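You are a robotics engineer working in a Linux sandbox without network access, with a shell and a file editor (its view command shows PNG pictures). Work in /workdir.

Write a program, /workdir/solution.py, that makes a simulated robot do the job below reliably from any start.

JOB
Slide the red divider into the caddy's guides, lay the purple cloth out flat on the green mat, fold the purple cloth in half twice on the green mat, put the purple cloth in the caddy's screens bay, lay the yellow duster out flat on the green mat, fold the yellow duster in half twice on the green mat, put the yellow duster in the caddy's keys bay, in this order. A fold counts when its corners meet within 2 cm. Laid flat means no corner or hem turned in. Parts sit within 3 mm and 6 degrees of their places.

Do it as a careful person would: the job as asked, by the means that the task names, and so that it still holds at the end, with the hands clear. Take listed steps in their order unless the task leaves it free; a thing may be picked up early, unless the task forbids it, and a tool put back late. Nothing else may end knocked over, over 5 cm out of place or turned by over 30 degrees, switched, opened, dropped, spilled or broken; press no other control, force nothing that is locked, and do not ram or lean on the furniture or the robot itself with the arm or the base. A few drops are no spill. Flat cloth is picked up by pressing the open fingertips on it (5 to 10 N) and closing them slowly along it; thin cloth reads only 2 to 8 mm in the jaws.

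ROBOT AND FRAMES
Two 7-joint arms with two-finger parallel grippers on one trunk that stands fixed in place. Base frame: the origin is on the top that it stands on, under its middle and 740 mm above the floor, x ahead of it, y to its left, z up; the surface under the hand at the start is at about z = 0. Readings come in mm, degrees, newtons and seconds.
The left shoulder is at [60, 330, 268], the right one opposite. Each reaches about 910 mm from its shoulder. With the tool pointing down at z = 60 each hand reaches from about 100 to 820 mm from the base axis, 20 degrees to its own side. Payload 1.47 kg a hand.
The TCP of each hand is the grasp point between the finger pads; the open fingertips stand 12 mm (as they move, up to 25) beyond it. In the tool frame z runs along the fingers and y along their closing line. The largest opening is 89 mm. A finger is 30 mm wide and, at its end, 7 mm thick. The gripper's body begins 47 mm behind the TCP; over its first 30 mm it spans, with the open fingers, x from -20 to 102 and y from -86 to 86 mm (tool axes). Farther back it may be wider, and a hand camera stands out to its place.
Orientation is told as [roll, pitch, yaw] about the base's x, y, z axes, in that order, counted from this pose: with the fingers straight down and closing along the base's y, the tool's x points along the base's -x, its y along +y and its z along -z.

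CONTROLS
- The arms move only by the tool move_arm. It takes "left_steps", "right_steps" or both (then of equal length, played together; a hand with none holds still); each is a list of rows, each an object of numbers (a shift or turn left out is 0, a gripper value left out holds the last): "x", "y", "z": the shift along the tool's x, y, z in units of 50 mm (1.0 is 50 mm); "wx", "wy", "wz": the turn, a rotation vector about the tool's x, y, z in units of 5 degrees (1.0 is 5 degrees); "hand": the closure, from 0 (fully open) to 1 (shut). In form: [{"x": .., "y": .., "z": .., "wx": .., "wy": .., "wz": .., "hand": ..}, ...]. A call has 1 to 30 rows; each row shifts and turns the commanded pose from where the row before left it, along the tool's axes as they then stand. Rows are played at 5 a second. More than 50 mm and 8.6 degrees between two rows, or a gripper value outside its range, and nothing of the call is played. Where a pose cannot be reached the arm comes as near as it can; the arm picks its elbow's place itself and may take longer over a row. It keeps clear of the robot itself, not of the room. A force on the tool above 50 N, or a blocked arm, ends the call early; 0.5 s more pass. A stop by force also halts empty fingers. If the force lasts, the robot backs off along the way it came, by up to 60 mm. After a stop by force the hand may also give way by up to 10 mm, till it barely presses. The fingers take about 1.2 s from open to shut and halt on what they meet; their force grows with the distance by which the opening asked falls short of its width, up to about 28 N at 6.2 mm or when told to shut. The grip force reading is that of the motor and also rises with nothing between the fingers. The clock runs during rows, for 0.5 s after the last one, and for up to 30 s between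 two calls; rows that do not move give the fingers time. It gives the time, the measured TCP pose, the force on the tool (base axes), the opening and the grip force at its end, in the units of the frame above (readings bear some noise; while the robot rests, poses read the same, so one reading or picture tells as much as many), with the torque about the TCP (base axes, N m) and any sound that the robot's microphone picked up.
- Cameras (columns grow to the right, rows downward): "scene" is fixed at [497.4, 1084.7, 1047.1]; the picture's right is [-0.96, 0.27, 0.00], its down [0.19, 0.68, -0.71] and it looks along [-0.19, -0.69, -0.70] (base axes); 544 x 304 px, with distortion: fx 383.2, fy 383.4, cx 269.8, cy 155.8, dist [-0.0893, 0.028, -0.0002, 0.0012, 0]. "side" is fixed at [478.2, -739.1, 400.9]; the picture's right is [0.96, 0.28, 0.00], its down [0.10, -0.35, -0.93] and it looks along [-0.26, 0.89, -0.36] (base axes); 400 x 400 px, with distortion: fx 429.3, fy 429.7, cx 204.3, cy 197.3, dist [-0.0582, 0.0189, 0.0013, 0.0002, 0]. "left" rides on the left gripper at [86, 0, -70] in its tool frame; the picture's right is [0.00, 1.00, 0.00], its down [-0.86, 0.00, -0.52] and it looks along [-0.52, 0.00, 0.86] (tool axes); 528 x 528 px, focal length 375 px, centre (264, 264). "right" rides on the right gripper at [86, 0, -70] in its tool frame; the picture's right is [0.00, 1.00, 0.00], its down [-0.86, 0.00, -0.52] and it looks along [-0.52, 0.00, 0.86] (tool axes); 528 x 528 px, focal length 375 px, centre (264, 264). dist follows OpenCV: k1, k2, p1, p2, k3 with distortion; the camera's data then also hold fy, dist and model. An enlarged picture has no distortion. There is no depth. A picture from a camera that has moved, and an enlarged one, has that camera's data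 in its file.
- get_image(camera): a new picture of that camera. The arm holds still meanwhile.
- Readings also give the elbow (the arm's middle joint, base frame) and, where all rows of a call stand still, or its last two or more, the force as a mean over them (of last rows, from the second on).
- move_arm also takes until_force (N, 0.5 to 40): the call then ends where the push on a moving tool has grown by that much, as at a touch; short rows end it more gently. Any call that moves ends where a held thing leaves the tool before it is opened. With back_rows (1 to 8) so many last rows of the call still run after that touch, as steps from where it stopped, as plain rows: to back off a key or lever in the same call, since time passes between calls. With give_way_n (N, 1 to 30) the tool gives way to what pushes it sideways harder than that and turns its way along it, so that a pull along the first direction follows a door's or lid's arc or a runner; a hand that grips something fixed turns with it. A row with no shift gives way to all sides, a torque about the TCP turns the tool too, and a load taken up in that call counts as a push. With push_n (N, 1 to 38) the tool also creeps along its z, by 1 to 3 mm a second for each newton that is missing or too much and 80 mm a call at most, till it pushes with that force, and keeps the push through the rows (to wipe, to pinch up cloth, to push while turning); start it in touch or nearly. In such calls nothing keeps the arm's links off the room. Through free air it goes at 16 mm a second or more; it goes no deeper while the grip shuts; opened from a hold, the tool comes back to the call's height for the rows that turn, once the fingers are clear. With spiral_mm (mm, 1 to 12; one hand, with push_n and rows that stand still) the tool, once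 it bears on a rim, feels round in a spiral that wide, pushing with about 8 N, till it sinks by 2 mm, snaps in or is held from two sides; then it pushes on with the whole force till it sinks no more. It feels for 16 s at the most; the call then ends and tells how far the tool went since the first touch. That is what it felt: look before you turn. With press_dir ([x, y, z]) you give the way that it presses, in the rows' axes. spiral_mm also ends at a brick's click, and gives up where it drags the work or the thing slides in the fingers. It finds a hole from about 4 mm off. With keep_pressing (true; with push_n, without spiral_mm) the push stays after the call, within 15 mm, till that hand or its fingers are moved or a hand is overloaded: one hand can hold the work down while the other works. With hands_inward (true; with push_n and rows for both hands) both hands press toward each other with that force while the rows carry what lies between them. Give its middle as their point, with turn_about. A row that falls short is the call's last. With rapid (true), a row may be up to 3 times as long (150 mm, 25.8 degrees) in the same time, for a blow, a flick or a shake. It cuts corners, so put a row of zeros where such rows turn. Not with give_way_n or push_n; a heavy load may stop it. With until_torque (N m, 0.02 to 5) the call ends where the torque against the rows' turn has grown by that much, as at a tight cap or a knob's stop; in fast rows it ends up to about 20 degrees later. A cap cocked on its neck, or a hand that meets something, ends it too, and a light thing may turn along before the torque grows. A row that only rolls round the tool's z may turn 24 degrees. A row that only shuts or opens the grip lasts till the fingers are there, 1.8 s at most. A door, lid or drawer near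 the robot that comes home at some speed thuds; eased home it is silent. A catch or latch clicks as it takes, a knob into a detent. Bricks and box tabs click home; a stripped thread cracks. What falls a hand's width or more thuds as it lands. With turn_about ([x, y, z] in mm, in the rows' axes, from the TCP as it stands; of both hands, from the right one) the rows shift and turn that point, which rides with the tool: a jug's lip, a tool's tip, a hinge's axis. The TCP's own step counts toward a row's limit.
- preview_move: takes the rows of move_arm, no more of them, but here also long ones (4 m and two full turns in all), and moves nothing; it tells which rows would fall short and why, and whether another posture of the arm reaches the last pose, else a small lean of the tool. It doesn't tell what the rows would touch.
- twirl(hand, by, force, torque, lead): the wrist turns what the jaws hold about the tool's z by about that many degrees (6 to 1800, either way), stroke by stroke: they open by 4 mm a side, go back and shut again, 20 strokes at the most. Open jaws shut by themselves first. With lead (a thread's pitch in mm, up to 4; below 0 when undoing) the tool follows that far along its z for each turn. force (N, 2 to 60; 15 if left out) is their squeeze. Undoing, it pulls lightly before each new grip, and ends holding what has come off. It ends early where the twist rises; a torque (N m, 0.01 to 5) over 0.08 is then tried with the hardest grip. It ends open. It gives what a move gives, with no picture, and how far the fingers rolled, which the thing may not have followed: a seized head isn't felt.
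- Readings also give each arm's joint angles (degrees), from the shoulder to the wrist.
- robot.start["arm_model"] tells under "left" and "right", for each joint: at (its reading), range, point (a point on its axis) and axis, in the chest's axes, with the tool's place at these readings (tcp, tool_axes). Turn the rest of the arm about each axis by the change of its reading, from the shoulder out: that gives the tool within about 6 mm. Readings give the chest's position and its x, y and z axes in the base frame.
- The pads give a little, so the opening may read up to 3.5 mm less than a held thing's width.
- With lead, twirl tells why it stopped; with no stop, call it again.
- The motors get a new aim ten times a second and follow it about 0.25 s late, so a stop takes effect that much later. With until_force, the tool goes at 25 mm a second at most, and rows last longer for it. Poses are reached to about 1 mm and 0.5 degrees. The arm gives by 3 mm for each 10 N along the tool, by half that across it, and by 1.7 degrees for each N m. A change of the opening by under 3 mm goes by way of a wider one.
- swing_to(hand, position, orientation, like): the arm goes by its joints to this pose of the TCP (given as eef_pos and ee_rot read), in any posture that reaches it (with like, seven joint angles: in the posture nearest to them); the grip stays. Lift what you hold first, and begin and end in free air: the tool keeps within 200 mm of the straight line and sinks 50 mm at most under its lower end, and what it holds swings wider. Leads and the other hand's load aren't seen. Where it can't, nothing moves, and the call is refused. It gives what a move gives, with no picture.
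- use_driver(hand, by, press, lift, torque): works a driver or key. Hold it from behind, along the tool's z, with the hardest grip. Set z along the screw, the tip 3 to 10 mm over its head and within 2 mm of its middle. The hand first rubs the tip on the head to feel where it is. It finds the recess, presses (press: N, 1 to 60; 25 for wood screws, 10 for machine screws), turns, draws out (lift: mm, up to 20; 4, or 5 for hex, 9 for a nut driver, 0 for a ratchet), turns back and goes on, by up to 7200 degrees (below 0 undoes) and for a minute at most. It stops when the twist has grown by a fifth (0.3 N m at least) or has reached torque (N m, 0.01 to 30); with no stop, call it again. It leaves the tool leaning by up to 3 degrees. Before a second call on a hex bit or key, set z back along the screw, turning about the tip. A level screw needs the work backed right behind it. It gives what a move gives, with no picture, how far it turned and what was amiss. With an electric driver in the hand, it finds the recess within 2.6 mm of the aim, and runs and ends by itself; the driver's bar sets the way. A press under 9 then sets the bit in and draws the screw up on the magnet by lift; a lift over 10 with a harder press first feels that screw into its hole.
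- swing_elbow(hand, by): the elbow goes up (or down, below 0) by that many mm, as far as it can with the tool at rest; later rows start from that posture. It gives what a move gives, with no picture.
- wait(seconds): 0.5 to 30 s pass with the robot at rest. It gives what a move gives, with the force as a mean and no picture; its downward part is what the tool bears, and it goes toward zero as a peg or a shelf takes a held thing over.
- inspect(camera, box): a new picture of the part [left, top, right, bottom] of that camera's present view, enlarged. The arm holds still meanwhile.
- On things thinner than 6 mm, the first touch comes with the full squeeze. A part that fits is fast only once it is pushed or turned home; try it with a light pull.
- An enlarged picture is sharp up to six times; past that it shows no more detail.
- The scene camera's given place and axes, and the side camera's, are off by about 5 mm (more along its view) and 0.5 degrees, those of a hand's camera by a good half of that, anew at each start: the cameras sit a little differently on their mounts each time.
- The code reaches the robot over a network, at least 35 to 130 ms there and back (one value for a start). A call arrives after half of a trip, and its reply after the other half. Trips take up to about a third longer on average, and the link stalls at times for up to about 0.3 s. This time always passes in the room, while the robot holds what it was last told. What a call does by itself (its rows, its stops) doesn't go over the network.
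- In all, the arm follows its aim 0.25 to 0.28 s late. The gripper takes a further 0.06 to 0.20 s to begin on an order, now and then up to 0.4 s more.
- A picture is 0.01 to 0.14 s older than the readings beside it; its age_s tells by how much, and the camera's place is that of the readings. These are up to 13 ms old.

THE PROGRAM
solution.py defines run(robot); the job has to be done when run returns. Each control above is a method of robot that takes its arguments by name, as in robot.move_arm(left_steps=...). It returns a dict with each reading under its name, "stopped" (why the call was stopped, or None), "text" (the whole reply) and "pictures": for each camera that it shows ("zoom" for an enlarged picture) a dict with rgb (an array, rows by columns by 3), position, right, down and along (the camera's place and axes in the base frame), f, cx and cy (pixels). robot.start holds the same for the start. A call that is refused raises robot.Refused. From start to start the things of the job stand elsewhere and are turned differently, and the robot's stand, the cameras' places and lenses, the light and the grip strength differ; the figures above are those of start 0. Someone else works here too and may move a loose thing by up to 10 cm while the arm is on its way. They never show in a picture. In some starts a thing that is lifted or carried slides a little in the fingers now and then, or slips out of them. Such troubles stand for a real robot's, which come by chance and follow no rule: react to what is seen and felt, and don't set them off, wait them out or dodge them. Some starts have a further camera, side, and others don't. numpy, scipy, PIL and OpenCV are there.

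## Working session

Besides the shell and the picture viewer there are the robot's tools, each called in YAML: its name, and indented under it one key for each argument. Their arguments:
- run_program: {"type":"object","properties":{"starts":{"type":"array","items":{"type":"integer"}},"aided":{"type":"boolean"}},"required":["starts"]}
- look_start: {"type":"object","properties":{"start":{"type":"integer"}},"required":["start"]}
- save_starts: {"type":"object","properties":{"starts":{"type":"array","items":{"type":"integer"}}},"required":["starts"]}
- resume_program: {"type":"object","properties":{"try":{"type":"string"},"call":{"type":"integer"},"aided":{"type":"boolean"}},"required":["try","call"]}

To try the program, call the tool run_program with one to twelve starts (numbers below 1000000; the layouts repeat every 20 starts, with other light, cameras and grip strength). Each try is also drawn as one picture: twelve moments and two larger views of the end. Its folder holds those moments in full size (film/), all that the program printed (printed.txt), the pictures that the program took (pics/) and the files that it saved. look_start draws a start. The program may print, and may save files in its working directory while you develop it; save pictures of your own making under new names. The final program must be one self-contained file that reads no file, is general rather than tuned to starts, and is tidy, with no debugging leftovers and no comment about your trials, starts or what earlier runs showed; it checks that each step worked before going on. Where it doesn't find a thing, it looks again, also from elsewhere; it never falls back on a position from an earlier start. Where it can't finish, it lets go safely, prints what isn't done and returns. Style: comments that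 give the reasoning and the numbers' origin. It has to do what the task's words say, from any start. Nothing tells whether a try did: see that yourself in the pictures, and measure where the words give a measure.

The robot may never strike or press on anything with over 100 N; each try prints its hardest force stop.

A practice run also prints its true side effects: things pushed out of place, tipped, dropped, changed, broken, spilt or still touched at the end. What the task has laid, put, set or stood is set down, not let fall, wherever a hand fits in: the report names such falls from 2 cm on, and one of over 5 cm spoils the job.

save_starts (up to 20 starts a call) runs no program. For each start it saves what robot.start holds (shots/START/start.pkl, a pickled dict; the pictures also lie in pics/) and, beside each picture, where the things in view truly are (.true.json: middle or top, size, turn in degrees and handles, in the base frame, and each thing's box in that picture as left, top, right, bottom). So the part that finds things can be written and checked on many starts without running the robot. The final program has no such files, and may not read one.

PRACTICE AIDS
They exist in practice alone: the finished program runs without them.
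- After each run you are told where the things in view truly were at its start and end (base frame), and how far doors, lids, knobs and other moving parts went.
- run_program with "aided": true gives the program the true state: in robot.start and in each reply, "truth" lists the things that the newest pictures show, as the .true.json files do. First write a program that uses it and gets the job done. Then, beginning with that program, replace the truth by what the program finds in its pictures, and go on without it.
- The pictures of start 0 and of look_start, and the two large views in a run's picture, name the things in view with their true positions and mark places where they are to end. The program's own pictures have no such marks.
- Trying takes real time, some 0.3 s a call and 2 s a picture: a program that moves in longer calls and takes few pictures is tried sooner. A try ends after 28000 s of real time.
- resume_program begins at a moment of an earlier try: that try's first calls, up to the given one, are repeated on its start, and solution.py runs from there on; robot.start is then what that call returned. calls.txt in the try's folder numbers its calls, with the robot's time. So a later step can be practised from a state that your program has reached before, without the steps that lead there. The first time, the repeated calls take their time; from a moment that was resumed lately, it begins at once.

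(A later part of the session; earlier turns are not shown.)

```bash
cd /workdir && sed -n 262,325p src/p6.py; cat src/p4.py
```

```text
            hem = self.bench.free_spot(shape)
            yaw = jaws_along(hem.inward, easy_yaw(hand, hem.place))
        log("DRAG", hem, yaw)  # DEV
        if not (self.take({hand: (hem, yaw)}, self.BITE, 10) and self.draw_out(hand, self.apart[hand])
                and hand == "left" and self.take_trailing(0.5 * self.ahead - self.left, ridge=True)):
            return
        span = self.stretch(self.home + 40 * self.ahead, self.left, self.apart)
        if span > CLOTH_SIDE:
            # The hands hold a diagonal, from which the other two corners hang 185 mm down.
            end = self.home - 60 * self.ahead + 22 * self.left
            if not self.lay({h: end + SIDE[h] * span / 2 * self.left for h in HANDS}, self.apart, -1.3 * self.ahead, 185):
                return
            self.let_go("right")
            self.part_layers()
            if not self.take_trailing(self.ahead, ridge=False):
                return
            span = self.stretch(self.home, self.left, self.apart)
        # The left hand holds the upper layer's hem; turning it outward, as far as there is room, swings that layer open.
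        yaws = dict(self.apart, left=self.apart["left"] - np.interp(span, (150, 195), (0, 105)))
        span = self.stretch(self.home, self.left, yaws)
        end = self.home + 100 * self.ahead
        self.lay({h: end + SIDE[h] * span / 2 * self.left for h in HANDS}, yaws, self.ahead, 235)

    def side_plans(self, shape):
        """Grips of both hands at the ends of a bare side, their yaws once it runs across and how
        far they are off its middle; the best come first."""
        plans = []
        for (flaw, first, last), inward in itertools.product(shape.bare_sides(), (None, *HANDS)):
            ends = {"left": (first, 1), "right": (last, -1)}
            normal = unit(perp(shape.point(last) - shape.point(first)))
            swing = nearest(heading(normal) - heading(self.ahead), 0)
            insets = {hand: next((inset for inset in range(self.INSET, 60, 6) if self.bench.reaches(hand, shape.hem(*end, inset).place + 10 * normal)), 60)
                      for hand, end in ends.items()}
            # The cameras are best turned away from each other, but the wrists' travel may forbid it.
            yaws = {hand: yaw - 180 * SIDE[hand] * (hand == inward) for hand, yaw in self.apart.items()}
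            grips = {hand: (Edge(shape.hem(*end, insets[hand]).place, normal), yaws[hand] + swing) for hand, end in ends.items()}
            if (abs(swing) < 105 and clearance({hand: (hem.place, yaw) for hand, (hem, yaw) in grips.items()}) > 14
                    and all(yaw == within_travel(hand, hem.place, yaw) and self.bench.free(hem.place) for hand, (hem, yaw) in grips.items())):
                cost = flaw + abs(swing + 20) / 8 + 4 * bool(inward) + sum(insets.values()) / 2
                plans.append((cost, grips, yaws, (insets["right"] - insets["left"]) / 2))
        return [plan[1:] for plan in sorted(plans, key=lambda plan: plan[0])[:5]]

    def lay_by_side(self, shape):
        """Lift the cloth by a side, so that it hangs open, and lay it on the mat the other way up.
        False if no side can be taken."""
        for grips, yaws, aside in self.side_plans(shape):
            if self.arms.can({hand: self.approach(hand, hem.place + 10 * hem.inward, yaw, UPRIGHT, 36)
                              for hand, (hem, yaw) in grips.items()}):
                log("PLAN", {h: (g[0].place.round().tolist(), round(g[1])) for h, g in grips.items()}, aside)  # DEV
                if self.take(grips, self.BITE + 2, 10):
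                    break
                self.let_go(*HANDS)
        else:
            return False
        span = self.stretch(self.home, self.left, yaws)
        far = self.home + CLOTH_SIDE / 2 * self.ahead
        if self.lay({hand: far - (self.BITE + 1) * self.ahead + (aside + SIDE[hand] * span / 2) * self.left
                     for hand in HANDS}, yaws, self.ahead, CLOTH_SIDE - 20, self.LEAN):
            self.let_go(*HANDS)
            self.iron_hem(Edge(far, -self.ahead))
        return True

    def iron_hem(self, middle):
        """Iron a whole hem with both hands; a part that is left standing would pull the rest up again."""
# ------------------------------------------------------------ seeing a cloth

# A place on a cloth's outline and the way into the cloth from there.
Edge = namedtuple("Edge", "place inward")


class Shape:
    """A cloth as seen from above."""

    def __init__(self, picture, pixels, z):
        self.picture, self.z = picture, z
        self.whole = picture.margin(pixels).min() > 2
        points = picture.on_level(pixels, z)
        if cv2.contourArea(points.astype(np.float32), True) < 0:
            points = points[::-1]
        points = gaussian_filter1d(points, 1.0, axis=0, mode="wrap")
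        points = np.vstack([points, points[:1]])
        way = np.r_[0, np.cumsum(np.linalg.norm(np.diff(points, axis=0), axis=1))]
        # Anticlockwise, a point for each mm.
        self.outline = np.stack([np.interp(np.arange(way[-1]), way, c) for c in points.T], 1)
        self.middle = self.outline.mean(0)
        self.cover = area(self.outline) / CLOTH_SIDE ** 2
        self.corners = self.fit_corners()

    def fit_corners(self):
        """Where the lines through the middle parts of the four sides meet, anticlockwise."""
        corners = Rect.around(self.outline).corners
        for _ in range(2):
            normals, offsets = [], []
            for a, b in zip(corners, np.roll(corners, -1, 0)):
                along, depth = ((self.outline - a) @ v / length(b - a) ** 2 for v in (b - a, perp(b - a)))
                side = self.outline[(np.abs(along - 0.5) < 0.36) & (depth < 0.2)]
                if len(side) < 20:
                    return corners
                line = cv2.fitLine(side.astype(np.float32), cv2.DIST_L1, 0, 0.01, 0.01)[:, 0]
                normals.append(perp(line[:2]))
                offsets.append(normals[-1] @ line[2:])
            if max(abs(normals[i - 1] @ normals[i]) for i in range(4)) > 0.4:
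                return corners
            corners = np.array([np.linalg.solve([normals[i - 1], normals[i]], [offsets[i - 1], offsets[i]])
                                for i in range(4)], float)
        return corners

    def sides(self):
        """The lengths of the sides; side i runs from corner i to the next."""
        return np.linalg.norm(np.roll(self.corners, -1, 0) - self.corners, axis=1)

    def missing(self):
        """How far the cloth stays short of each corner."""
        return cKDTree(self.outline).query(self.corners)[0]

    def crooked(self):
        """How far each hem strays from its line."""
        lines = np.linspace(self.corners, np.roll(self.corners, -1, 0), 41)[5:-5]
        return cKDTree(self.outline).query(lines)[0].max(0)

    def side_edge(self, i, share=0.5):
        """The point at that share of side i."""
        a, b = self.corners[i % 4], self.corners[(i + 1) % 4]
        return Edge(a + (b - a) * share, unit(perp(b - a)))

    def side_toward(self, direction):
        return int(np.argmax((self.corners + np.roll(self.corners, -1, 0)) @ direction))

    def crossings(self, spot, direction):
        """Where a band, 24 mm wide, through a spot leaves the cloth: along a direction and against it."""
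        along, aside = ((self.outline - spot) @ np.array([direction, perp(direction)]).T).T
        along = along[np.argsort(np.abs(aside))[:2 * 24]]
        return np.array([spot + direction * np.median(along[way * (along - along.mean()) > 0]) for way in (1, -1)])

    def ledge(self, edge):
        """How far inside an edge the hem of an upper layer lies, or 0.  It shows as a shadow with a
        bright line behind it, which differ by 6 % or more; wrinkles and grain make under 4 %."""
        bands = [Rect(edge.place + 35 * toward(angle), angle, np.array([64, 36])) for angle in heading(edge.inward) + np.arange(-12, 13, 4)]
        profiles = [self.picture.plan(band, self.z, 2)[0].mean(0) for band in bands]
        # 67 makes a sharp step read as its height.
        steps = (-67 * gaussian_filter1d(np.log1p(profiles), 3, order=3)).max(0)[6:]
        log("LEDGE %.3f" % steps.max(), 6 + steps.argmax() / 2)  # DEV
        return 6 + steps.argmax() / 2 if steps.max() > 0.048 else 0

    def misfit(self):
        """About how far the corners of a cloth folded twice are apart: layers that lie askew
        make the rectangle around it larger and leave a part of that rectangle bare."""
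        rect, side = Rect.around(self.outline), CLOTH_SIDE / 2
        # A layer that has fallen back by over 23 mm shows as an edge; the weave alone reaches 8 times the median.
        inside = self.picture.plan(rect._replace(size=np.maximum(rect.size - 2 * 23, 10)), self.z, 2)[0]
        edges = np.abs(gaussian_laplace(np.log1p(inside), 2))
        fallen = 23 * (edges.max() > 12 * np.median(edges))
        return np.abs(rect.size - side).max() + (rect.size.prod() - area(self.outline)) / side + fallen

    def point(self, index):
        return self.outline[np.mod(index, len(self.outline))]

    def index(self, place):
        return int(np.argmin(np.linalg.norm(self.outline - place, axis=1)))

    def turns(self, reach):
        """By how much the outline turns at each point, taken over that reach to either side."""
        a, b = self.outline - np.roll(self.outline, reach, 0), np.roll(self.outline, -reach, 0) - self.outline
        return np.degrees(np.arctan2(a[:, 0] * b[:, 1] - a[:, 1] * b[:, 0], (a * b).sum(1)))

    def tips(self):
        """The indices at which the outline turns by over 35 degrees."""
        turns = (self.turns(8) + self.turns(20)) / 2
        return np.flatnonzero((turns == maximum_filter1d(turns, 31, mode="wrap")) & (turns > 35))

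    def cornerlike(self, tip):
        """The cloth's own corners stand far out and are square at any reach (78 degrees, with blur)."""
        return length(self.point(tip) - self.middle) - sum(abs(self.turns(reach)[tip] - 78) for reach in (8, 16, 24))

    def hem(self, tip, way, inset):
        """The edge at that inset from a tip, going anticlockwise (way 1) or clockwise (-1)."""
        edge = self.point(tip + way * (max(6, inset - 16) + np.arange(32)))
        inward, middle = way * unit(perp(edge[-1] - edge[0])), self.point(tip + way * inset)
        return Edge(middle + inward * ((edge - middle) @ inward).min(), inward)

    def bulge(self, first, count):
        """How far a stretch of the outline strays from its chord."""
        points = self.point(first + np.sign(count) * np.arange(abs(count) + 1)) - self.point(first)
        return np.abs(points @ unit(perp(points[-1]))).max()

    def straight(self, tip, way):
        """How far the outline runs straight from a tip."""
        return next((count for count in range(20, 140, 4) if self.bulge(tip, way * count) > 7), 140) - 8

    def bare_sides(self):
        """The stretches (flaw, first tip, last tip) that look like a whole side between square corners."""
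        found = []
        for first, last in itertools.permutations(self.tips(), 2):
            chord, count = self.point(last) - self.point(first), (last - first) % len(self.outline)
            if abs(length(chord) - CLOTH_SIDE + 8) < 28 and count < 1.15 * CLOTH_SIDE:
                skew = max(abs((self.point(tip + way * reach) - self.point(tip)) @ unit(chord))
                           for tip, way in ((first, -1), (last, 1)) for reach in (20, 45))
                found.append((self.bulge(first, count) + skew + abs(length(chord) - CLOTH_SIDE + 4) / 2, first, last))
        log("BARE", [(round(f), self.point(a).round().tolist(), self.point(b).round().tolist()) for f, a, b in found])  # DEV
        return [side for side in found if side[0] < 42]
```

```bash
cd /workdir && cat src/p0.py src/p1.py src/p2.py
```

```text
"""Fit the divider into the caddy, then spread, fold and stow both cloths.

Everything is found with the two hand cameras, which are first calibrated on
the edges of the mat.  Each step is checked by touch or by sight and is done
again if it has not worked.  Lengths are in mm, angles in degrees, forces in N.
"""
import contextlib
import itertools
from collections import namedtuple

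import cv2
import numpy as np
from scipy.ndimage import gaussian_filter1d, gaussian_laplace, maximum_filter1d
from scipy.optimize import least_squares
from scipy.spatial import cKDTree
from scipy.spatial.transform import Rotation

# The robot, from its description.
HANDS = ("left", "right")
OTHER = {"left": "right", "right": "left"}
SIDE = {"left": 1.0, "right": -1.0}
SHOULDER = {hand: np.array([60.0, 330.0 * SIDE[hand]]) for hand in HANDS}
TOOL_DOWN = np.diag([-1.0, 1.0, -1.0])
CAMERA_IN_TOOL = np.array([86.0, 0.0, -70.0])
WIDE_OPEN = 89.0
FINGERTIP = 25.0  # beyond the TCP, with the fingers less than half open
NEAREST_REACH = 198.0  # nearer to the shoulder, an upright hand meets its own arm

# The things of the job, measured in hand camera pictures.
MAT_TOP = 2.0
CADDY_SIZE = np.array([360.0, 180.0])
CADDY_FLOOR, CADDY_RIM, GUIDE_TOP = 4.0, 45.0, 43.0
GUIDE_SPAN = 164.5  # between the middles of the two pairs of ribs
# The divider as two boxes (middle, size) about the middle of its lower edge.
DIVIDER_PLATE = np.array([[0, 0, 20.0], [171.0, 3.5, 40.0]])
DIVIDER_TAB = np.array([[0, 0, 49.0], [59.0, 11.5, 16.0]])
STAND_SIZE = np.array([120.0, 44.0])
CLOTH_SIDE = 252.0
CLOTH_LAYER = 1.5


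class Unfinished(Exception):
    """A step cannot be completed; the message says why."""


# ------------------------------------------------------------------ geometry

def length(v):
    return float(np.linalg.norm(v))


def unit(v):
    return np.asarray(v, float) / (length(v) + 1e-12)


def heading(v):
    return float(np.degrees(np.arctan2(v[1], v[0])))


def toward(angle):
    return np.array([np.cos(np.radians(angle)), np.sin(np.radians(angle))])


def perp(v):
    return np.array([-v[1], v[0]])


def at(xy, z):
    return np.array([xy[0], xy[1], z], float)


def nearest(angle, to, period=360.0):
    """The equivalent of an angle that lies nearest to another one."""
    return to + (angle - to + period / 2) % period - period / 2


def turned(vector):
    """The matrix of a rotation vector."""
    return Rotation.from_rotvec(vector, degrees=True).as_matrix()


def area(outline):
    return cv2.contourArea(outline.astype(np.float32))


class Rect(namedtuple("Rect", "middle angle size")):
    """A rectangle on the table; size[0] runs along angle."""

    @classmethod
    def around(cls, points):
        middle, size, angle = cv2.minAreaRect(np.asarray(points, np.float32))
        if size[0] < size[1]:
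            size, angle = size[::-1], angle + 90
        return cls(np.array(middle), angle, np.array(size))

    @property
    def axes(self):
        return np.array([toward(self.angle), toward(self.angle + 90)])

    @property
    def corners(self):
        return self.middle + np.array([[1, 1], [-1, 1], [-1, -1], [1, -1]]) * self.size / 2 @ self.axes

    def outside(self, points):
        """How far points lie outside the rectangle (negative: inside)."""
        return (np.abs((points - self.middle) @ self.axes.T) - self.size / 2).max(-1)


# The table in front of the robot, as far as the hands reach; things beyond it are not the job's.
WORKPLACE = Rect(np.array([370.0, 60.0]), 0.0, np.array([620.0, 1280.0]))


# ---------------------------------------------------------------------- arms

# A waypoint of one hand; what is left out stays as it was.  lean is the way
# (x, y) that the wrist stands off the TCP, with the angle as its length.
Way = namedtuple("Way", "place yaw lean gap z rows", defaults=(None,) * 5 + (1,))
UPRIGHT = (0.0, 0.0)


def tool_axes(yaw, lean):
    return turned([-lean[1], lean[0], 0]) @ turned([0, 0, yaw]) @ TOOL_DOWN


def yaw_and_lean(axes):
    up = -axes[:, 2]
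    lean = unit(up[:2]) * np.degrees(np.arccos(np.clip(up[2], -1, 1)))
    return heading(-(turned([lean[1], -lean[0], 0]) @ axes)[:, 0]), lean


def easy_yaw(hand, place):
    """The yaw at which the wrist is in the middle of its 350 degrees of travel."""
    return heading(np.asarray(place)[:2] - SHOULDER[hand]) - 180


class Arms:
    """Moves the hands through waypoints given in the base frame."""

    def __init__(self, robot):
        self.robot = robot
        self.reply = robot.start
        self.aim = {hand: self.measured(hand) for hand in HANDS}

    def frame(self, hand):
        """The measured place and axes of the tool."""
        turn = Rotation.from_euler("xyz", self.reply[hand + "_ee_rot"], degrees=True)
        return np.array(self.reply[hand + "_eef_pos"], float), turn.as_matrix() @ TOOL_DOWN

    def measured(self, hand):
        place, axes = self.frame(hand)
        yaw, lean = yaw_and_lean(axes)
        return np.array([*place, nearest(yaw, easy_yaw(hand, place)), *lean])

    def place(self, hand):
        return self.aim[hand][:3].copy()

    def yaw(self, hand):
        return self.aim[hand][3]

    def gap(self, hand):
        return self.reply[hand + "_opening"]

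    def squeezes(self, hand):
        """Whether the jaws are shut on something; empty, they read 0.5 mm or less."""
        return self.reply[hand + "_grip_force"] > 5 and 0.7 < self.gap(hand) < 20

    def force(self, hand):
        return np.array(self.reply[hand + "_contact_force"])

    def rows(self, paths, step, turn):
        """Cut the hands' paths into rows of at most that step and turn."""
        paths = {hand: [path] if isinstance(path, Way) else path for hand, path in paths.items()}
        now = {hand: self.aim[hand].copy() for hand in paths}
        rows = {hand: [] for hand in paths}
        for ways in itertools.zip_longest(*paths.values(), fillvalue=Way()):
            goals, count = [], 1
            for hand, way in zip(paths, ways):
                goal = now[hand].copy()
                for first, value in ((0, way.place), (2, way.z), (3, way.yaw), (4, way.lean)):
                    if value is not None:
                        goal[first:first + np.size(value)] = value
                change = goal - now[hand]
                count = int(np.ceil(max(count, way.rows, length(change[:3]) / step, length(change[3:]) / turn)))
                goals.append(goal)
            for hand, way, goal in zip(paths, ways, goals):
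                poses = np.linspace(now[hand], goal, count + 1)
                for a, b in zip(poses, poses[1:]):
                    axes = tool_axes(a[3], a[4:])
                    shift = axes.T @ (b - a)[:3]
                    spin = Rotation.from_matrix(axes.T @ tool_axes(b[3], b[4:])).as_rotvec(degrees=True)
                    row = dict(zip(("x", "y", "z", "wx", "wy", "wz"), map(float, [*shift / 50, *spin / 5])))
                    if way.gap is not None:
                        row["hand"] = float(np.clip(1 - way.gap / WIDE_OPEN, 0, 1))
                    rows[hand].append(row)
                now[hand] = goal
        return rows, now

    def can(self, paths):
        """Whether the arms reach all these waypoints."""
        rows, _ = self.rows(paths, 400, 60)
        try:
            reply = self.robot.preview_move(**{hand + "_steps": r[:30] for hand, r in rows.items()})
        except self.robot.Refused:
            return False
        if "fall short" in reply["text"]: log("   preview", len(next(iter(rows.values()))), reply["text"][:250].replace("\n", " | "))  # DEV
        return "fall short" not in reply["text"]

    def go(self, paths, step=45.0, turn=8.0, rest=0, **options):
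        """Follow the paths, then stand for rest rows.  False if they were cut short."""
        rows, goals = self.rows(paths, step, turn)
        rows = {hand: r + [{"x": 0.0}] * rest for hand, r in rows.items()}
        for first in range(0, max(map(len, rows.values())), 30):
            steps = {hand + "_steps": r[first:first + 30] for hand, r in rows.items()}
            self.reply = self.robot.move_arm(**steps, **options)
            log_move(self, steps, goals, options)  # DEV
            if self.reply["stopped"]:
                break
        arrived = not self.reply["stopped"]
        for hand, goal in goals.items():
            # Rows go on from the last aim, unless the arm did not get there.
            seen = self.measured(hand)
            if "push_n" in options:
                goal[2] = seen[2]
            lack = length(seen[:3] - goal[:3]) - 0.3 * length(self.force(hand))  # it gives 3 mm for 10 N
            if self.reply["stopped"] or lack > 8:
                goal, arrived = seen, False
            elif rest and lack > 1.5:
                goal[:3] = seen[:3]
            self.aim[hand] = goal
        return arrived

    def travel(self, hand, path):
        """Go to a pose in free air.  An arm whose posture bars the way is swung back to that of the start."""
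        if self.go({hand: path}, rest=2) or self.go({hand: path[-1]}, rest=2):
            return
        goal = self.rows({hand: path[-1]}, 45, 8)[1][hand]
        if length(goal[:3] - self.place(hand)) > 30:
            turn = Rotation.from_matrix(tool_axes(goal[3], goal[4:]) @ TOOL_DOWN).as_euler("xyz", degrees=True)
            log("NOTE swing")  # DEV
            with contextlib.suppress(self.robot.Refused):
                self.reply = self.robot.swing_to(hand=hand, position=goal[:3].tolist(), orientation=turn.tolist(),
                                                 like=[float(a) for a in self.robot.start[hand + "_joint angles"]])
            self.aim[hand] = self.measured(hand)

    def settle(self, hand, spot, yaw):
        """Stand a hand upright over a spot more exactly than one move does (1 mm, 0.5
        degrees), by adding to its aim what it is seen to lack."""
        for _ in range(3):
            seen = self.measured(hand)
            if length(seen[:2] - spot) < 0.45 and length(seen[3:] - (yaw, 0, 0)) < 0.3:
                return
            self.aim[hand] = seen
            self.go({hand: Way(spot, yaw, UPRIGHT)}, step=10, rest=1)


# ------------------------------------------------------------------- cameras

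# Each colour as a score that is positive on it, from r = (R - G) / sum and
# b = (B - G) / sum with the table balanced to grey.  The limits lie half way
# between the table (0, 0) or the mat (-0.15, -0.05) and purple (0.06, 0.19),
# yellow (0.08, -0.24) or red (0.33, 0); second terms shut out wood and blue.
COLOURS = {
    "green": lambda r, b: np.minimum(-r - 0.07, 0.04 - b),
    "purple": lambda r, b: np.minimum(b + 0.3 * r - 0.08, r + 0.09),
    "yellow": lambda r, b: np.minimum(-b - 0.14, -b - 1.7 * r),
    "red": lambda r, b: r - 0.12 - np.abs(b),
}


class Picture:
    """A picture with its camera; mount corrects the camera's place and axes."""

    def __init__(self, raw, mount=np.zeros(6), white=None):
        self.raw = raw
        rgb = cv2.GaussianBlur(raw["rgb"].astype(np.float32), (0, 0), 0.7)
        if white is None:
            pale = (rgb.min(2) > 0.7 * rgb.max(2)) & (rgb.min(2) > 60)
            white = np.median(rgb[pale], 0) if pale.any() else np.ones(3)
        self.white = white
        self.rgb = (rgb * white.mean() / white).astype(np.float32)
        self.centre = np.array([raw["cx"], raw["cy"]])
        self.remount(mount)

    def remount(self, mount):
        axes = np.array([self.raw[name] for name in ("right", "down", "along")]).T
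        self.place = self.raw["position"] + axes @ mount[:3]
        self.axes = axes @ turned(mount[3:])

    def pixels(self, points):
        local = (points - self.place) @ self.axes
        return self.centre + self.raw["f"] * local[..., :2] / np.maximum(local[..., 2:], 1)

    def rays(self, pixels):
        return (pixels - self.centre) / self.raw["f"] @ self.axes.T[:2] + self.axes[:, 2]

    def on_level(self, pixels, z):
        rays = self.rays(pixels)
        return self.place[:2] + rays[..., :2] * (z - self.place[2]) / np.minimum(rays[..., 2:], -1e-3)

    def margin(self, pixels):
        """How many pixels from the picture's border."""
        return np.minimum(pixels, self.rgb.shape[1::-1] - pixels).min(-1)

    def plan(self, rect, z, scale):
        """A level rectangle's brightness, with scale pixels a mm, and each pixel's place."""
        u, v = ((np.arange(n) - (n - 1) / 2) / scale for n in np.round(rect.size * scale).astype(int))
        places = rect.middle + np.dstack(np.meshgrid(u, v)) @ rect.axes
        pixels = self.pixels(np.dstack([places, np.full(places.shape[:2], z)])) - 0.5
        return cv2.remap(self.rgb.mean(2), pixels.astype(np.float32), None, cv2.INTER_LINEAR), places

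    def score(self, colour):
        red, green, blue = cv2.split(self.rgb)
        total = red + green + blue + 20  # 20 keeps the grain of dark parts colourless
        return COLOURS[colour]((red - green) / total, (blue - green) / total)

    def blobs(self, colour, z, least):
        """Outlines, in fractions of pixels, of the patches of over least mm2, largest first."""
        score = self.score(colour)
        slope = np.dstack(np.gradient(score)[::-1])
        mask = cv2.morphologyEx((score > 0).astype(np.uint8), cv2.MORPH_CLOSE, np.ones((3, 3)))
        found = []
        for contour in cv2.findContours(mask, cv2.RETR_EXTERNAL, cv2.CHAIN_APPROX_NONE)[0]:
            u, v = contour[:, 0].T
            to_edge = -slope[v, u] * (score[v, u] / ((slope[v, u] ** 2).sum(1) + 1e-9))[:, None]
            pixels = contour[:, 0] + 0.5 + np.clip(to_edge, -1, 1)
            places = self.on_level(pixels, z)
            if WORKPLACE.outside(places.mean(0)) < 0 and area(places) > least:
                found.append(pixels)
        return sorted(found, key=area, reverse=True)


class Eyes:
    """The two hand cameras."""

    def __init__(self, robot, arms):
        self.robot, self.arms = robot, arms
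        self.mount = {hand: np.zeros(6) for hand in HANDS}
        self.white = dict.fromkeys(HANDS)

    def snap(self, hand, point=None, width=None):
        """A picture from where the hand is, enlarged to that width round a point if one is given."""
        if point is None:
            raw = self.robot.get_image(camera=hand)["pictures"][hand]
        else:
            whole = self.robot.start["pictures"][hand]
            whole = FIRST_PICS[hand]  # DEV
            size = len(whole["rgb"])
            place, axes = self.arms.frame(hand)
            x, y, z = (point - place) @ axes - CAMERA_IN_TOOL
            scale = whole["f"] / (0.86 * z - 0.52 * x)  # 0.86, 0.52: the camera's tilt on the hand
            half = np.clip(scale * width / 2, size / 12, size / 2)
            middle = np.clip(size / 2 + scale * np.array([y, -0.86 * x - 0.52 * z]), half, size - half)
            box = [int(v) for v in (*middle - half, *middle + half)]
            raw = self.robot.inspect(camera=hand, box=box)["pictures"]["zoom"]
        keep(hand, raw, self)  # DEV
        return Picture(raw, self.mount[hand], self.white[hand])

    def go_to(self, hand, camera, yaw=None, pitch=19.0, gap=WIDE_OPEN):
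        """Put the camera at a place.  At a pitch of 19 degrees the part of the
        picture that the fingers leave free is centred straight below it."""
        yaw = easy_yaw(hand, camera) if yaw is None else nearest(yaw, easy_yaw(hand, camera))
        lean = toward(yaw) * pitch
        self.arms.travel(hand, [Way(camera - tool_axes(yaw, lean) @ CAMERA_IN_TOOL, yaw, lean, gap)])

    def look(self, hand, *view, **options):
        self.go_to(hand, *view, **options)
        return self.snap(hand)

    def calibrate(self, hand, spot):
        """Find the camera's true mount, as that for which the mat's edges seen from
        four sides fall on one rectangle.  Returns the rectangle."""
        turns = np.array([120, 40, -40, -120])
        if self.arms.yaw(hand) < easy_yaw(hand, spot):
            turns = -turns
        pictures = [self.look(hand, at(spot, height), easy_yaw(hand, spot) + turn, pitch)
                    for turn, pitch, height in zip(turns, (14, 34, 30, 12), (370, 290, 400, 330))]
        self.white[hand] = np.median([p.white / p.white.mean() for p in pictures], 0)
        pictures = [p for p in pictures if p.blobs("green", MAT_TOP, 30000)]
        if len(pictures) < 3:
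            return None
        edges = [p.blobs("green", MAT_TOP, 30000)[0] for p in pictures]
        edges = [e[p.margin(e) > 4][::3] for p, e in zip(pictures, edges)]

        def places(mount):
            for picture in pictures:
                picture.remount(mount)
            return np.vstack([p.on_level(e, MAT_TOP) for p, e in zip(pictures, edges)])

        def misfit(x, used):
            # The mount is known to within about 3 mm and 0.3 degrees.
            expected = x[:6] / [3, 3, 3, 0.3, 0.3, 0.3]
            return np.r_[Rect(x[6:8], x[8], x[9:]).outside(places(x[:6])[used]), expected]

        mat = Rect.around(places(np.zeros(6)))
        x = np.r_[np.zeros(6), mat.middle, mat.angle, mat.size]
        for limit in (12, 4, 1.5):  # sheds the edges of whatever hides a part of the mat
            used = np.abs(misfit(x, slice(None))[:-6]) < limit
            x = least_squares(misfit, x, args=(used,)).x
        self.mount[hand] = x[:6]
        log("CALIB", hand, np.round(x, 2).tolist(), used.mean(), misfit(x, used).std())  # DEV
        return Rect(x[6:8], x[8], x[9:]) if used.mean() > 0.5 else None
```

```bash
cd /workdir && cat src/p3.py src/p5.py
```

```text
# ------------------------------------------------- seeing the caddy and divider

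def caddy_by_labels(picture):
    """The caddy, roughly, from the two words on its floor; its angle points from SCREENS to KEYS."""
    grey, places = picture.plan(Rect(picture.place[:2], 0.0, np.array([600, 600])), CADDY_FLOOR, 1.0)
    ground = cv2.morphologyEx(grey, cv2.MORPH_CLOSE, np.ones((9, 9)))
    ink = ((grey < 0.85 * ground) & (ground > 50)).astype(np.uint8)
    joined = cv2.morphologyEx(ink, cv2.MORPH_CLOSE, cv2.getStructuringElement(cv2.MORPH_ELLIPSE, (9, 9)))
    contours = cv2.findContours(joined, cv2.RETR_LIST, cv2.CHAIN_APPROX_SIMPLE)[0]
    words = [Rect.around(places[c[:, 0, 1], c[:, 0, 0]]) for c in contours if cv2.contourArea(c) > 400]
    pairs = []
    for screens, keys in itertools.permutations(words, 2):
        # SCREENS is 94 x 14 mm and KEYS 80 x 22 mm, side by side and 180 mm apart.
        line = keys.middle - screens.middle
        misfit = length(screens.size - (94, 14)) + length(keys.size - (80, 22)) + abs(length(line) - 180)
        misfit += sum(abs(nearest(word.angle - heading(line) - 90, 0, 180)) for word in (screens, keys))
        pairs.append((misfit, Rect(screens.middle + line / 2, heading(line), CADDY_SIZE)))
        if misfit < 40: log("  labels", misfit, screens, keys)  # DEV
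    misfit, caddy = min(pairs, key=lambda pair: pair[0], default=(np.inf, None))
    return caddy if misfit < 20 else None


def guide_near(picture, spot, outward):
    """The middle of the pair of ribs near a spot: two bright tops of 8 x 3 mm round a 5 mm slot."""
    scale = 8
    grey, places = picture.plan(Rect(spot, outward, np.array([34, 44])), GUIDE_TOP, scale)
    pattern = np.zeros((15 * scale, 10 * scale), np.float32)
    for first in (2, 10):
        pattern[first * scale:(first + 3) * scale, scale:9 * scale] = 1
    match = cv2.matchTemplate(grey, cv2.GaussianBlur(pattern, (0, 0), 2), cv2.TM_CCOEFF_NORMED)
    _, best, _, (u, v) = cv2.minMaxLoc(match)
    log("  guide", best, places[v:v + len(pattern), u:u + pattern.shape[1]].mean((0, 1)))  # DEV
    return places[v:v + len(pattern), u:u + pattern.shape[1]].mean((0, 1)) if best > 0.5 else None


def standing(spot, angle):
    """The pose (place, axes) of a divider that stands at a spot."""
    return at(spot, CADDY_FLOOR), turned([0, 0, angle])


def off_divider(picture, pixels, place, axes):
    """About how many mm each pixel lies outside the silhouette of a divider in this pose."""
    signs = np.array(list(itertools.product((-0.5, 0.5), repeat=3)))
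    distances = []
    for middle, size in (DIVIDER_PLATE, DIVIDER_TAB):
        corners = picture.pixels(place + (middle + signs * size) @ axes.T)
        hull = corners[cv2.convexHull(corners.astype(np.float32), returnPoints=False)[:, 0]]
        normals = np.array([unit(perp(a - b)) for a, b in zip(hull, np.roll(hull, -1, 0))])
        distances.append((pixels @ normals.T - (hull * normals).sum(1)).max(1))
    return np.min(distances, 0) * length(place + axes @ DIVIDER_TAB[0] - picture.place) / picture.raw["f"]


def fit_divider(pictures, guesses, free=range(6)):
    """The divider's pose (place, axes) that best explains the red outlines, or None.
    free lists which of its own three shifts and three turns may differ from a guess."""
    outlines = [(p, np.vstack(blobs)) for p in pictures for blobs in [p.blobs("red", 30, 25)] if blobs]
    outlines = [(p, px[p.margin(px) > 3][::2]) for p, px in outlines]
    if not outlines:
        return None
    fits = []
    for place, axes in guesses:
        def pose(x):
            change = np.zeros(6)
            change[list(free)] = x
            return place + axes @ change[:3], axes @ turned(change[3:])

        def off(x):
            return np.concatenate([off_divider(p, px, *pose(x)) for p, px in outlines])

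        def misfit(x, soft):
            # An outline inside the silhouette may only be the edge of something in front.
            distance = off(x)
            limit = np.where(distance > 0, 4 * soft, soft)
            return np.r_[distance / np.hypot(1, distance / limit), 0.01 * x]

        x = np.zeros(len(free))
        for soft in (8, 2, 0.5):
            x = least_squares(misfit, x, args=(soft,), diff_step=1e-3, max_nfev=25).x
        fits.append((np.mean(np.abs(off(x)) < 1) - 2 * np.mean(off(x) > 2), pose(x)))
    share, best = max(fits, key=lambda fit: fit[0])
    log("  divider fit", [round(float(f[0]), 2) for f in fits], best[0], Rotation.from_matrix(best[1]).as_euler("xyz", degrees=True))  # DEV
    return best if share > 0.35 else None


# ------------------------------------------------------------- the workplace

class Bench:
    """What all steps share: the arms, the cameras and where the mat and caddy are."""

    def __init__(self, robot):
        self.arms = Arms(robot)
        self.eyes = Eyes(robot, self.arms)
        self.mat = self.caddy = self.stand = None

    def park(self, *hands):
        """Take hands up and to their own sides, out of the other's way and view."""
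        for hand in hands:
            now, spot = self.arms.place(hand), at(SHOULDER[hand] + (290, 190), 260)
            if length(now - spot) > 15:
                self.arms.travel(hand, [Way(z=max(now[2], 130)), Way(spot, easy_yaw(hand, spot), UPRIGHT)])

    def leave(self):
        """Set down on the mat whatever the hands still hold, and take them clear."""
        spots = {hand: self.mat.middle + (0, 105 * SIDE[hand]) for hand in HANDS if self.arms.squeezes(hand)}
        if spots:
            self.arms.go({hand: [Way(z=220), Way(spot, easy_yaw(hand, spot), UPRIGHT)] for hand, spot in spots.items()}, step=20)
            self.arms.go({hand: Way(z=FINGERTIP + 12) for hand in spots}, step=5, until_force=4)
            self.arms.go({hand: Way(gap=40) for hand in spots})
        self.park(*HANDS)

    def scan(self, first, gap=WIDE_OPEN, hands=HANDS):
        """Pictures of the table: of one spot first, then of all of it, from two directions."""
        spots = [np.array([x, y], float) for x in (300, 460) for y in (-330, -90, 190, 480)]
        for turn in (0, 70):
            for spot in [first] + sorted(spots, key=lambda s: length(s - first)):
                hand = "left" if spot[1] > 90 else "right"
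                if hand in hands:
                    self.park(OTHER[hand])
                    yield self.eyes.look(hand, at(spot, 430), easy_yaw(hand, spot) + turn, gap=gap)

    def sightings(self, colour, least, spot):
        """Places to look for a thing: where it is expected, then wherever a scan shows its colour."""
        yield spot
        for picture in self.scan(spot):
            for pixels in picture.blobs(colour, 15, least)[:1]:
                yield picture.on_level(pixels, 15).mean(0)

    @staticmethod
    def reaches(hand, spot):
        return NEAREST_REACH < length(spot - SHOULDER[hand]) < 700

    def hand_for(self, spot):
        """The hand to work at a spot, with the other one parked."""
        hand = "left" if spot[1] > 0 and (self.reaches("left", spot) or not self.reaches("right", spot)) else "right"
        self.park(OTHER[hand])
        return hand

    def bay(self, end):
        """The half of the caddy at one end: -1 for SCREENS, 1 for KEYS."""
        return Rect(self.caddy.middle + end * CADDY_SIZE[0] / 4 * self.caddy.axes[0], self.caddy.angle, CADDY_SIZE / (2, 1))

    def room(self, spots):
        """How far spots are from the caddy's walls, the divider and the divider's stand."""
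        walls = self.caddy.outside(spots)
        divider = self.caddy._replace(size=CADDY_SIZE * (0, 1)).outside(spots)
        return np.min([np.abs(walls), divider, self.stand.outside(spots)], 0)

    def free(self, spot):
        return self.room(spot) > 28

    def free_spot(self, shape):
        """Where to take a cloth whose edges are all too near to something."""
        spots = (shape.middle + np.linspace(0, 0.8, 5)[:, None, None] * (shape.outline[::10] - shape.middle)).reshape(-1, 2)
        spot = spots[np.argmax(self.room(spots))]
        if self.room(spot) < 40:
            raise Unfinished("there is no room for the fingers at the cloth")
        return Edge(spot + 14 * self.mat.axes[1], -self.mat.axes[1])

    def glimpse(self, colour, least, otherwise, hands=HANDS):
        """Where the pictures of the start show a colour within these hands' reach, as a first spot to look at."""
        for camera in ("left", "right", "scene", "side"):
            if camera in self.arms.robot.start["pictures"]:
                picture = Picture(self.arms.robot.start["pictures"][camera])
                for pixels in picture.blobs(colour, 15, least):
                    spot = picture.on_level(pixels, 15).mean(0)
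                    if any(length(spot - SHOULDER[hand]) < 650 for hand in hands):
                        return spot
        return np.array(otherwise, float)

    def find_mat(self):
        for picture in self.scan(self.glimpse("green", 60000, (350, 100))):
            for pixels in picture.blobs("green", MAT_TOP, 50000)[:1]:
                spot, seen = Rect.around(picture.on_level(pixels, MAT_TOP)).middle, []
                for hand in HANDS:
                    self.park(OTHER[hand])
                    seen.append(self.eyes.calibrate(hand, spot))
                if all(seen):
                    self.mat = Rect(seen[0].middle, nearest(seen[0].angle, 0, 90), seen[0].size)
                    return
        raise Unfinished("the green mat is not to be seen")

    def find_caddy(self, spot):
        """Find the empty caddy by its labels, then exactly by its guides.  The right hand keeps its grip."""
        for picture in self.scan(spot, None, ["right"]):
            rough = caddy_by_labels(picture)
            if rough is None:
                continue
            self.eyes.go_to("right", at(rough.middle, 260), nearest(rough.angle, -150, 180), gap=None)
            ends = []
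            for outward in (rough.angle + 90, rough.angle - 90):
                near = rough.middle + toward(outward) * GUIDE_SPAN / 2
                ends.append(guide_near(self.eyes.snap("right", at(near, GUIDE_TOP), 70), near, outward))
            if all(end is not None for end in ends) and abs(length(ends[0] - ends[1]) - GUIDE_SPAN) < 3:
                self.caddy = Rect(np.mean(ends, 0), heading(ends[0] - ends[1]) - 90, CADDY_SIZE)
                log("CADDY", self.caddy)  # DEV
                return True
        return False

    def track_caddy(self):
        """Find the caddy again by the divider in it, since a cloth may cover a label."""
        for picture in itertools.chain([self.eyes.snap("right")], self.scan(self.caddy.middle, None, ["right"])):
            for pixels in picture.blobs("red", 30, 600)[:1]:
                rough = Rect.around(picture.on_level(pixels, 30))
                pose = fit_divider([picture], [standing(self.caddy.middle, self.caddy.angle + 90),
                                               standing(rough.middle, rough.angle)], (0, 1, 5))
                if pose:
                    self.caddy = Rect(pose[0][:2], nearest(heading(pose[1][:, 1]), self.caddy.angle, 180), CADDY_SIZE)
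                    return True
        return False


# ---------------------------------------------------------------- the divider

class Divider:
    """Takes the divider by its tab and slides it into the guides."""

    HAND = "right"
    GRIP = 52.0  # TCP over the lower edge: the pads still cover the tab if it slides a little
    CARRY = CADDY_RIM + GRIP + 22  # clear of the rim even then

    def __init__(self, bench):
        self.bench, self.arms, self.eyes = bench, bench.arms, bench.eyes

    def find(self, spot):
        """The divider's pose from three views, and the first of them, which is from high above."""
        for place in self.bench.sightings("red", 600, spot):
            self.bench.park(OTHER[self.HAND])
            views = [self.eyes.look(self.HAND, at(place, 400))]
            for pixels in views[0].blobs("red", 30, 600)[:1]:
                rough = Rect.around(views[0].on_level(pixels, 30))
                yaw = nearest(rough.angle, easy_yaw(self.HAND, rough.middle), 180)
                views += [self.eyes.look(self.HAND, at(rough.middle + rough.axes[1] * aside, 270), yaw)
                          for aside in (-70, 70)]
                guess = [standing(rough.middle, rough.angle)]
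                pose = fit_divider(views, guess, (0, 1, 2, 4, 5)) or fit_divider(views, guess)
                tlog("red divider")  # DEV
                if pose:
                    return *pose, views[0]
        raise Unfinished("the red divider is not to be seen")

    @staticmethod
    def seated(place, axes, caddy):
        """Beside the ribs it would be 7 mm off the middle, on top of them 40 mm too high."""
        return (length(place[:2] - caddy.middle) < 3.5 and abs(place[2] - CADDY_FLOOR) < 5
                and abs(axes[:2, 0] @ caddy.axes[1]) > np.cos(np.radians(2.2)))

    def held(self):
        return 8 < self.arms.gap(self.HAND) < 15

    def let_go(self):
        self.arms.go({self.HAND: [Way(gap=40), Way(z=150)]})

    def pick(self, place, axes):
        hand, arms = self.HAND, self.arms
        yaw, lean = yaw_and_lean(axes @ TOOL_DOWN)
        yaw = nearest(yaw, easy_yaw(hand, place), 180)
        grip = place + axes[:, 2] * self.GRIP
        arms.go({hand: Way(grip + 60 * axes[:, 2], yaw, lean if length(lean) > 3 else UPRIGHT, 40)}, rest=2)
        # It may have been moved while the hand was on its way.
        picture = self.eyes.snap(hand)
        blobs = picture.blobs("red", 30, 300)
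        if not blobs or np.percentile(np.abs(off_divider(picture, blobs[0], place, axes)), 95) > 3:
            return False
        if arms.go({hand: Way(grip)}, step=10, until_force=6):
            arms.go({hand: Way(gap=0)}, rest=1)
            if self.held():
                arms.go({hand: [Way(z=max(self.CARRY, grip[2] + 20)), Way(lean=UPRIGHT)]}, step=12)
        if not self.held():
            self.let_go()
        return self.held()

    def sight(self):
        """Carry it to the caddy.  Returns the hand's spot and yaw that put it over the slots, or None.
        The camera is straight over one end of the plate; with the plate a little to one side,
        the same picture shows that end and its guide, so the camera's own errors cancel."""
        hand, arms, bench = self.HAND, self.arms, self.bench
        for _ in range(3):
            caddy = bench.caddy
            yaw = nearest(caddy.angle + 90, easy_yaw(hand, caddy.middle), 180)
            outward = -toward(yaw)
            arms.go({hand: Way(at(caddy.middle + 13 * perp(outward), self.CARRY), yaw, UPRIGHT)}, step=20, rest=2)
            if not self.held():
                break
            near = caddy.middle + outward * GUIDE_SPAN / 2
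            picture = self.eyes.snap(hand, at(near + 7 * perp(outward), GUIDE_TOP), 80)
            tlog("red divider")  # DEV
            guide = guide_near(picture, near, heading(outward))
            levels = self.CARRY - self.GRIP + np.array([0, DIVIDER_PLATE[1, 2]])
            blobs = picture.blobs("red", levels[1], 30)
            labels = caddy_by_labels(self.eyes.snap(hand)) or caddy
            if blobs and guide is not None and length(guide - near) < 5 and abs(nearest(labels.angle - caddy.angle, 0)) < 1.5:
                # The outline is partly the upper edge's and partly the lower one's, so the plate
                # is what it covers on both levels.  Blur makes it 0.4 mm too long.
                edges = [picture.on_level(blobs[0], z) @ np.array([outward, perp(outward)]).T for z in levels]
                edges = [edge[edge[:, 0] > edge[:, 0].max() - 6] for edge in edges]
                low, high = np.max([e.min(0) for e in edges], 0), np.min([e.max(0) for e in edges], 0)
                end = outward * (high[0] - 0.4) + perp(outward) * (low[1] + high[1]) / 2
                now = arms.measured(hand)
                reach = turned([0, 0, yaw - now[3]])[:2, :2] @ (end - now[:2])
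                log("SIGHT", guide + outward * (DIVIDER_PLATE[1, 0] - GUIDE_SPAN) / 2 - reach, reach)  # DEV
                return guide + outward * (DIVIDER_PLATE[1, 0] - GUIDE_SPAN) / 2 - reach, yaw
            if not bench.find_caddy(caddy.middle):
                break
        return None

    def insert(self):
        """Lower it into the guides.  They leave 1 mm of play, so if it meets a rib or the rim it is
        tried again, swung a little about the end that was sighted or shifted along its length."""
        hand, arms = self.HAND, self.arms
        home = Way(z=CADDY_FLOOR + self.GRIP - 5)
        for stray in (1.0, 1.0, 1.8):
            aim = self.sight()
            if aim is None:
                break
            spot, yaw = aim
            for swing, along in stray * np.array([(0, 0), (0, -1.1), (0, 1.1), (0.5, 0), (-0.5, 0)]):
                arms.settle(hand, spot + toward(yaw + swing) * (GUIDE_SPAN / 2 + along) - toward(yaw) * GUIDE_SPAN / 2, yaw + swing)
                arms.go({hand: home}, step=4, until_force=3)
                height = arms.place(hand)[2]
                log("PROBE", swing, along, height - self.GRIP)  # DEV
                if height - self.GRIP < GUIDE_TOP - 12:
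                    # Both ends are in; the guides lead it the rest of the way.
                    arms.go({hand: home}, step=2, until_force=6)
                    return True
                arms.go({hand: Way(z=height + 5)})
            arms.go({hand: Way(z=self.CARRY)})
        return False

    def fit(self):
        bench, arms = self.bench, self.arms
        spot = bench.glimpse("red", 600, bench.mat.middle - (0, 250), [self.HAND])
        if not bench.find_caddy(spot - (0, 100)):
            raise Unfinished("the caddy and its guides are not to be seen")
        for _ in range(6):
            place, axes, view = self.find(spot)
            bench.stand = bench.stand or Rect(place[:2], heading(axes[:, 0]), STAND_SIZE)
            caddy = caddy_by_labels(view) or bench.caddy
            if self.seated(place, axes, caddy):
                bench.caddy = caddy
                return
            spot = place[:2]
            if not self.pick(place, axes):
                continue
            taken = Way(arms.place(self.HAND), arms.yaw(self.HAND), UPRIGHT)
            if not self.insert() and self.held():
                # Put it back, to take it anew.
                arms.go({self.HAND: taken}, step=20)
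                arms.settle(self.HAND, spot, taken.yaw)
                arms.go({self.HAND: Way(z=self.GRIP)}, step=4, until_force=4)
            self.let_go()
            spot = arms.place(self.HAND)[:2]
        raise Unfinished("the divider does not sit in the guides")
```

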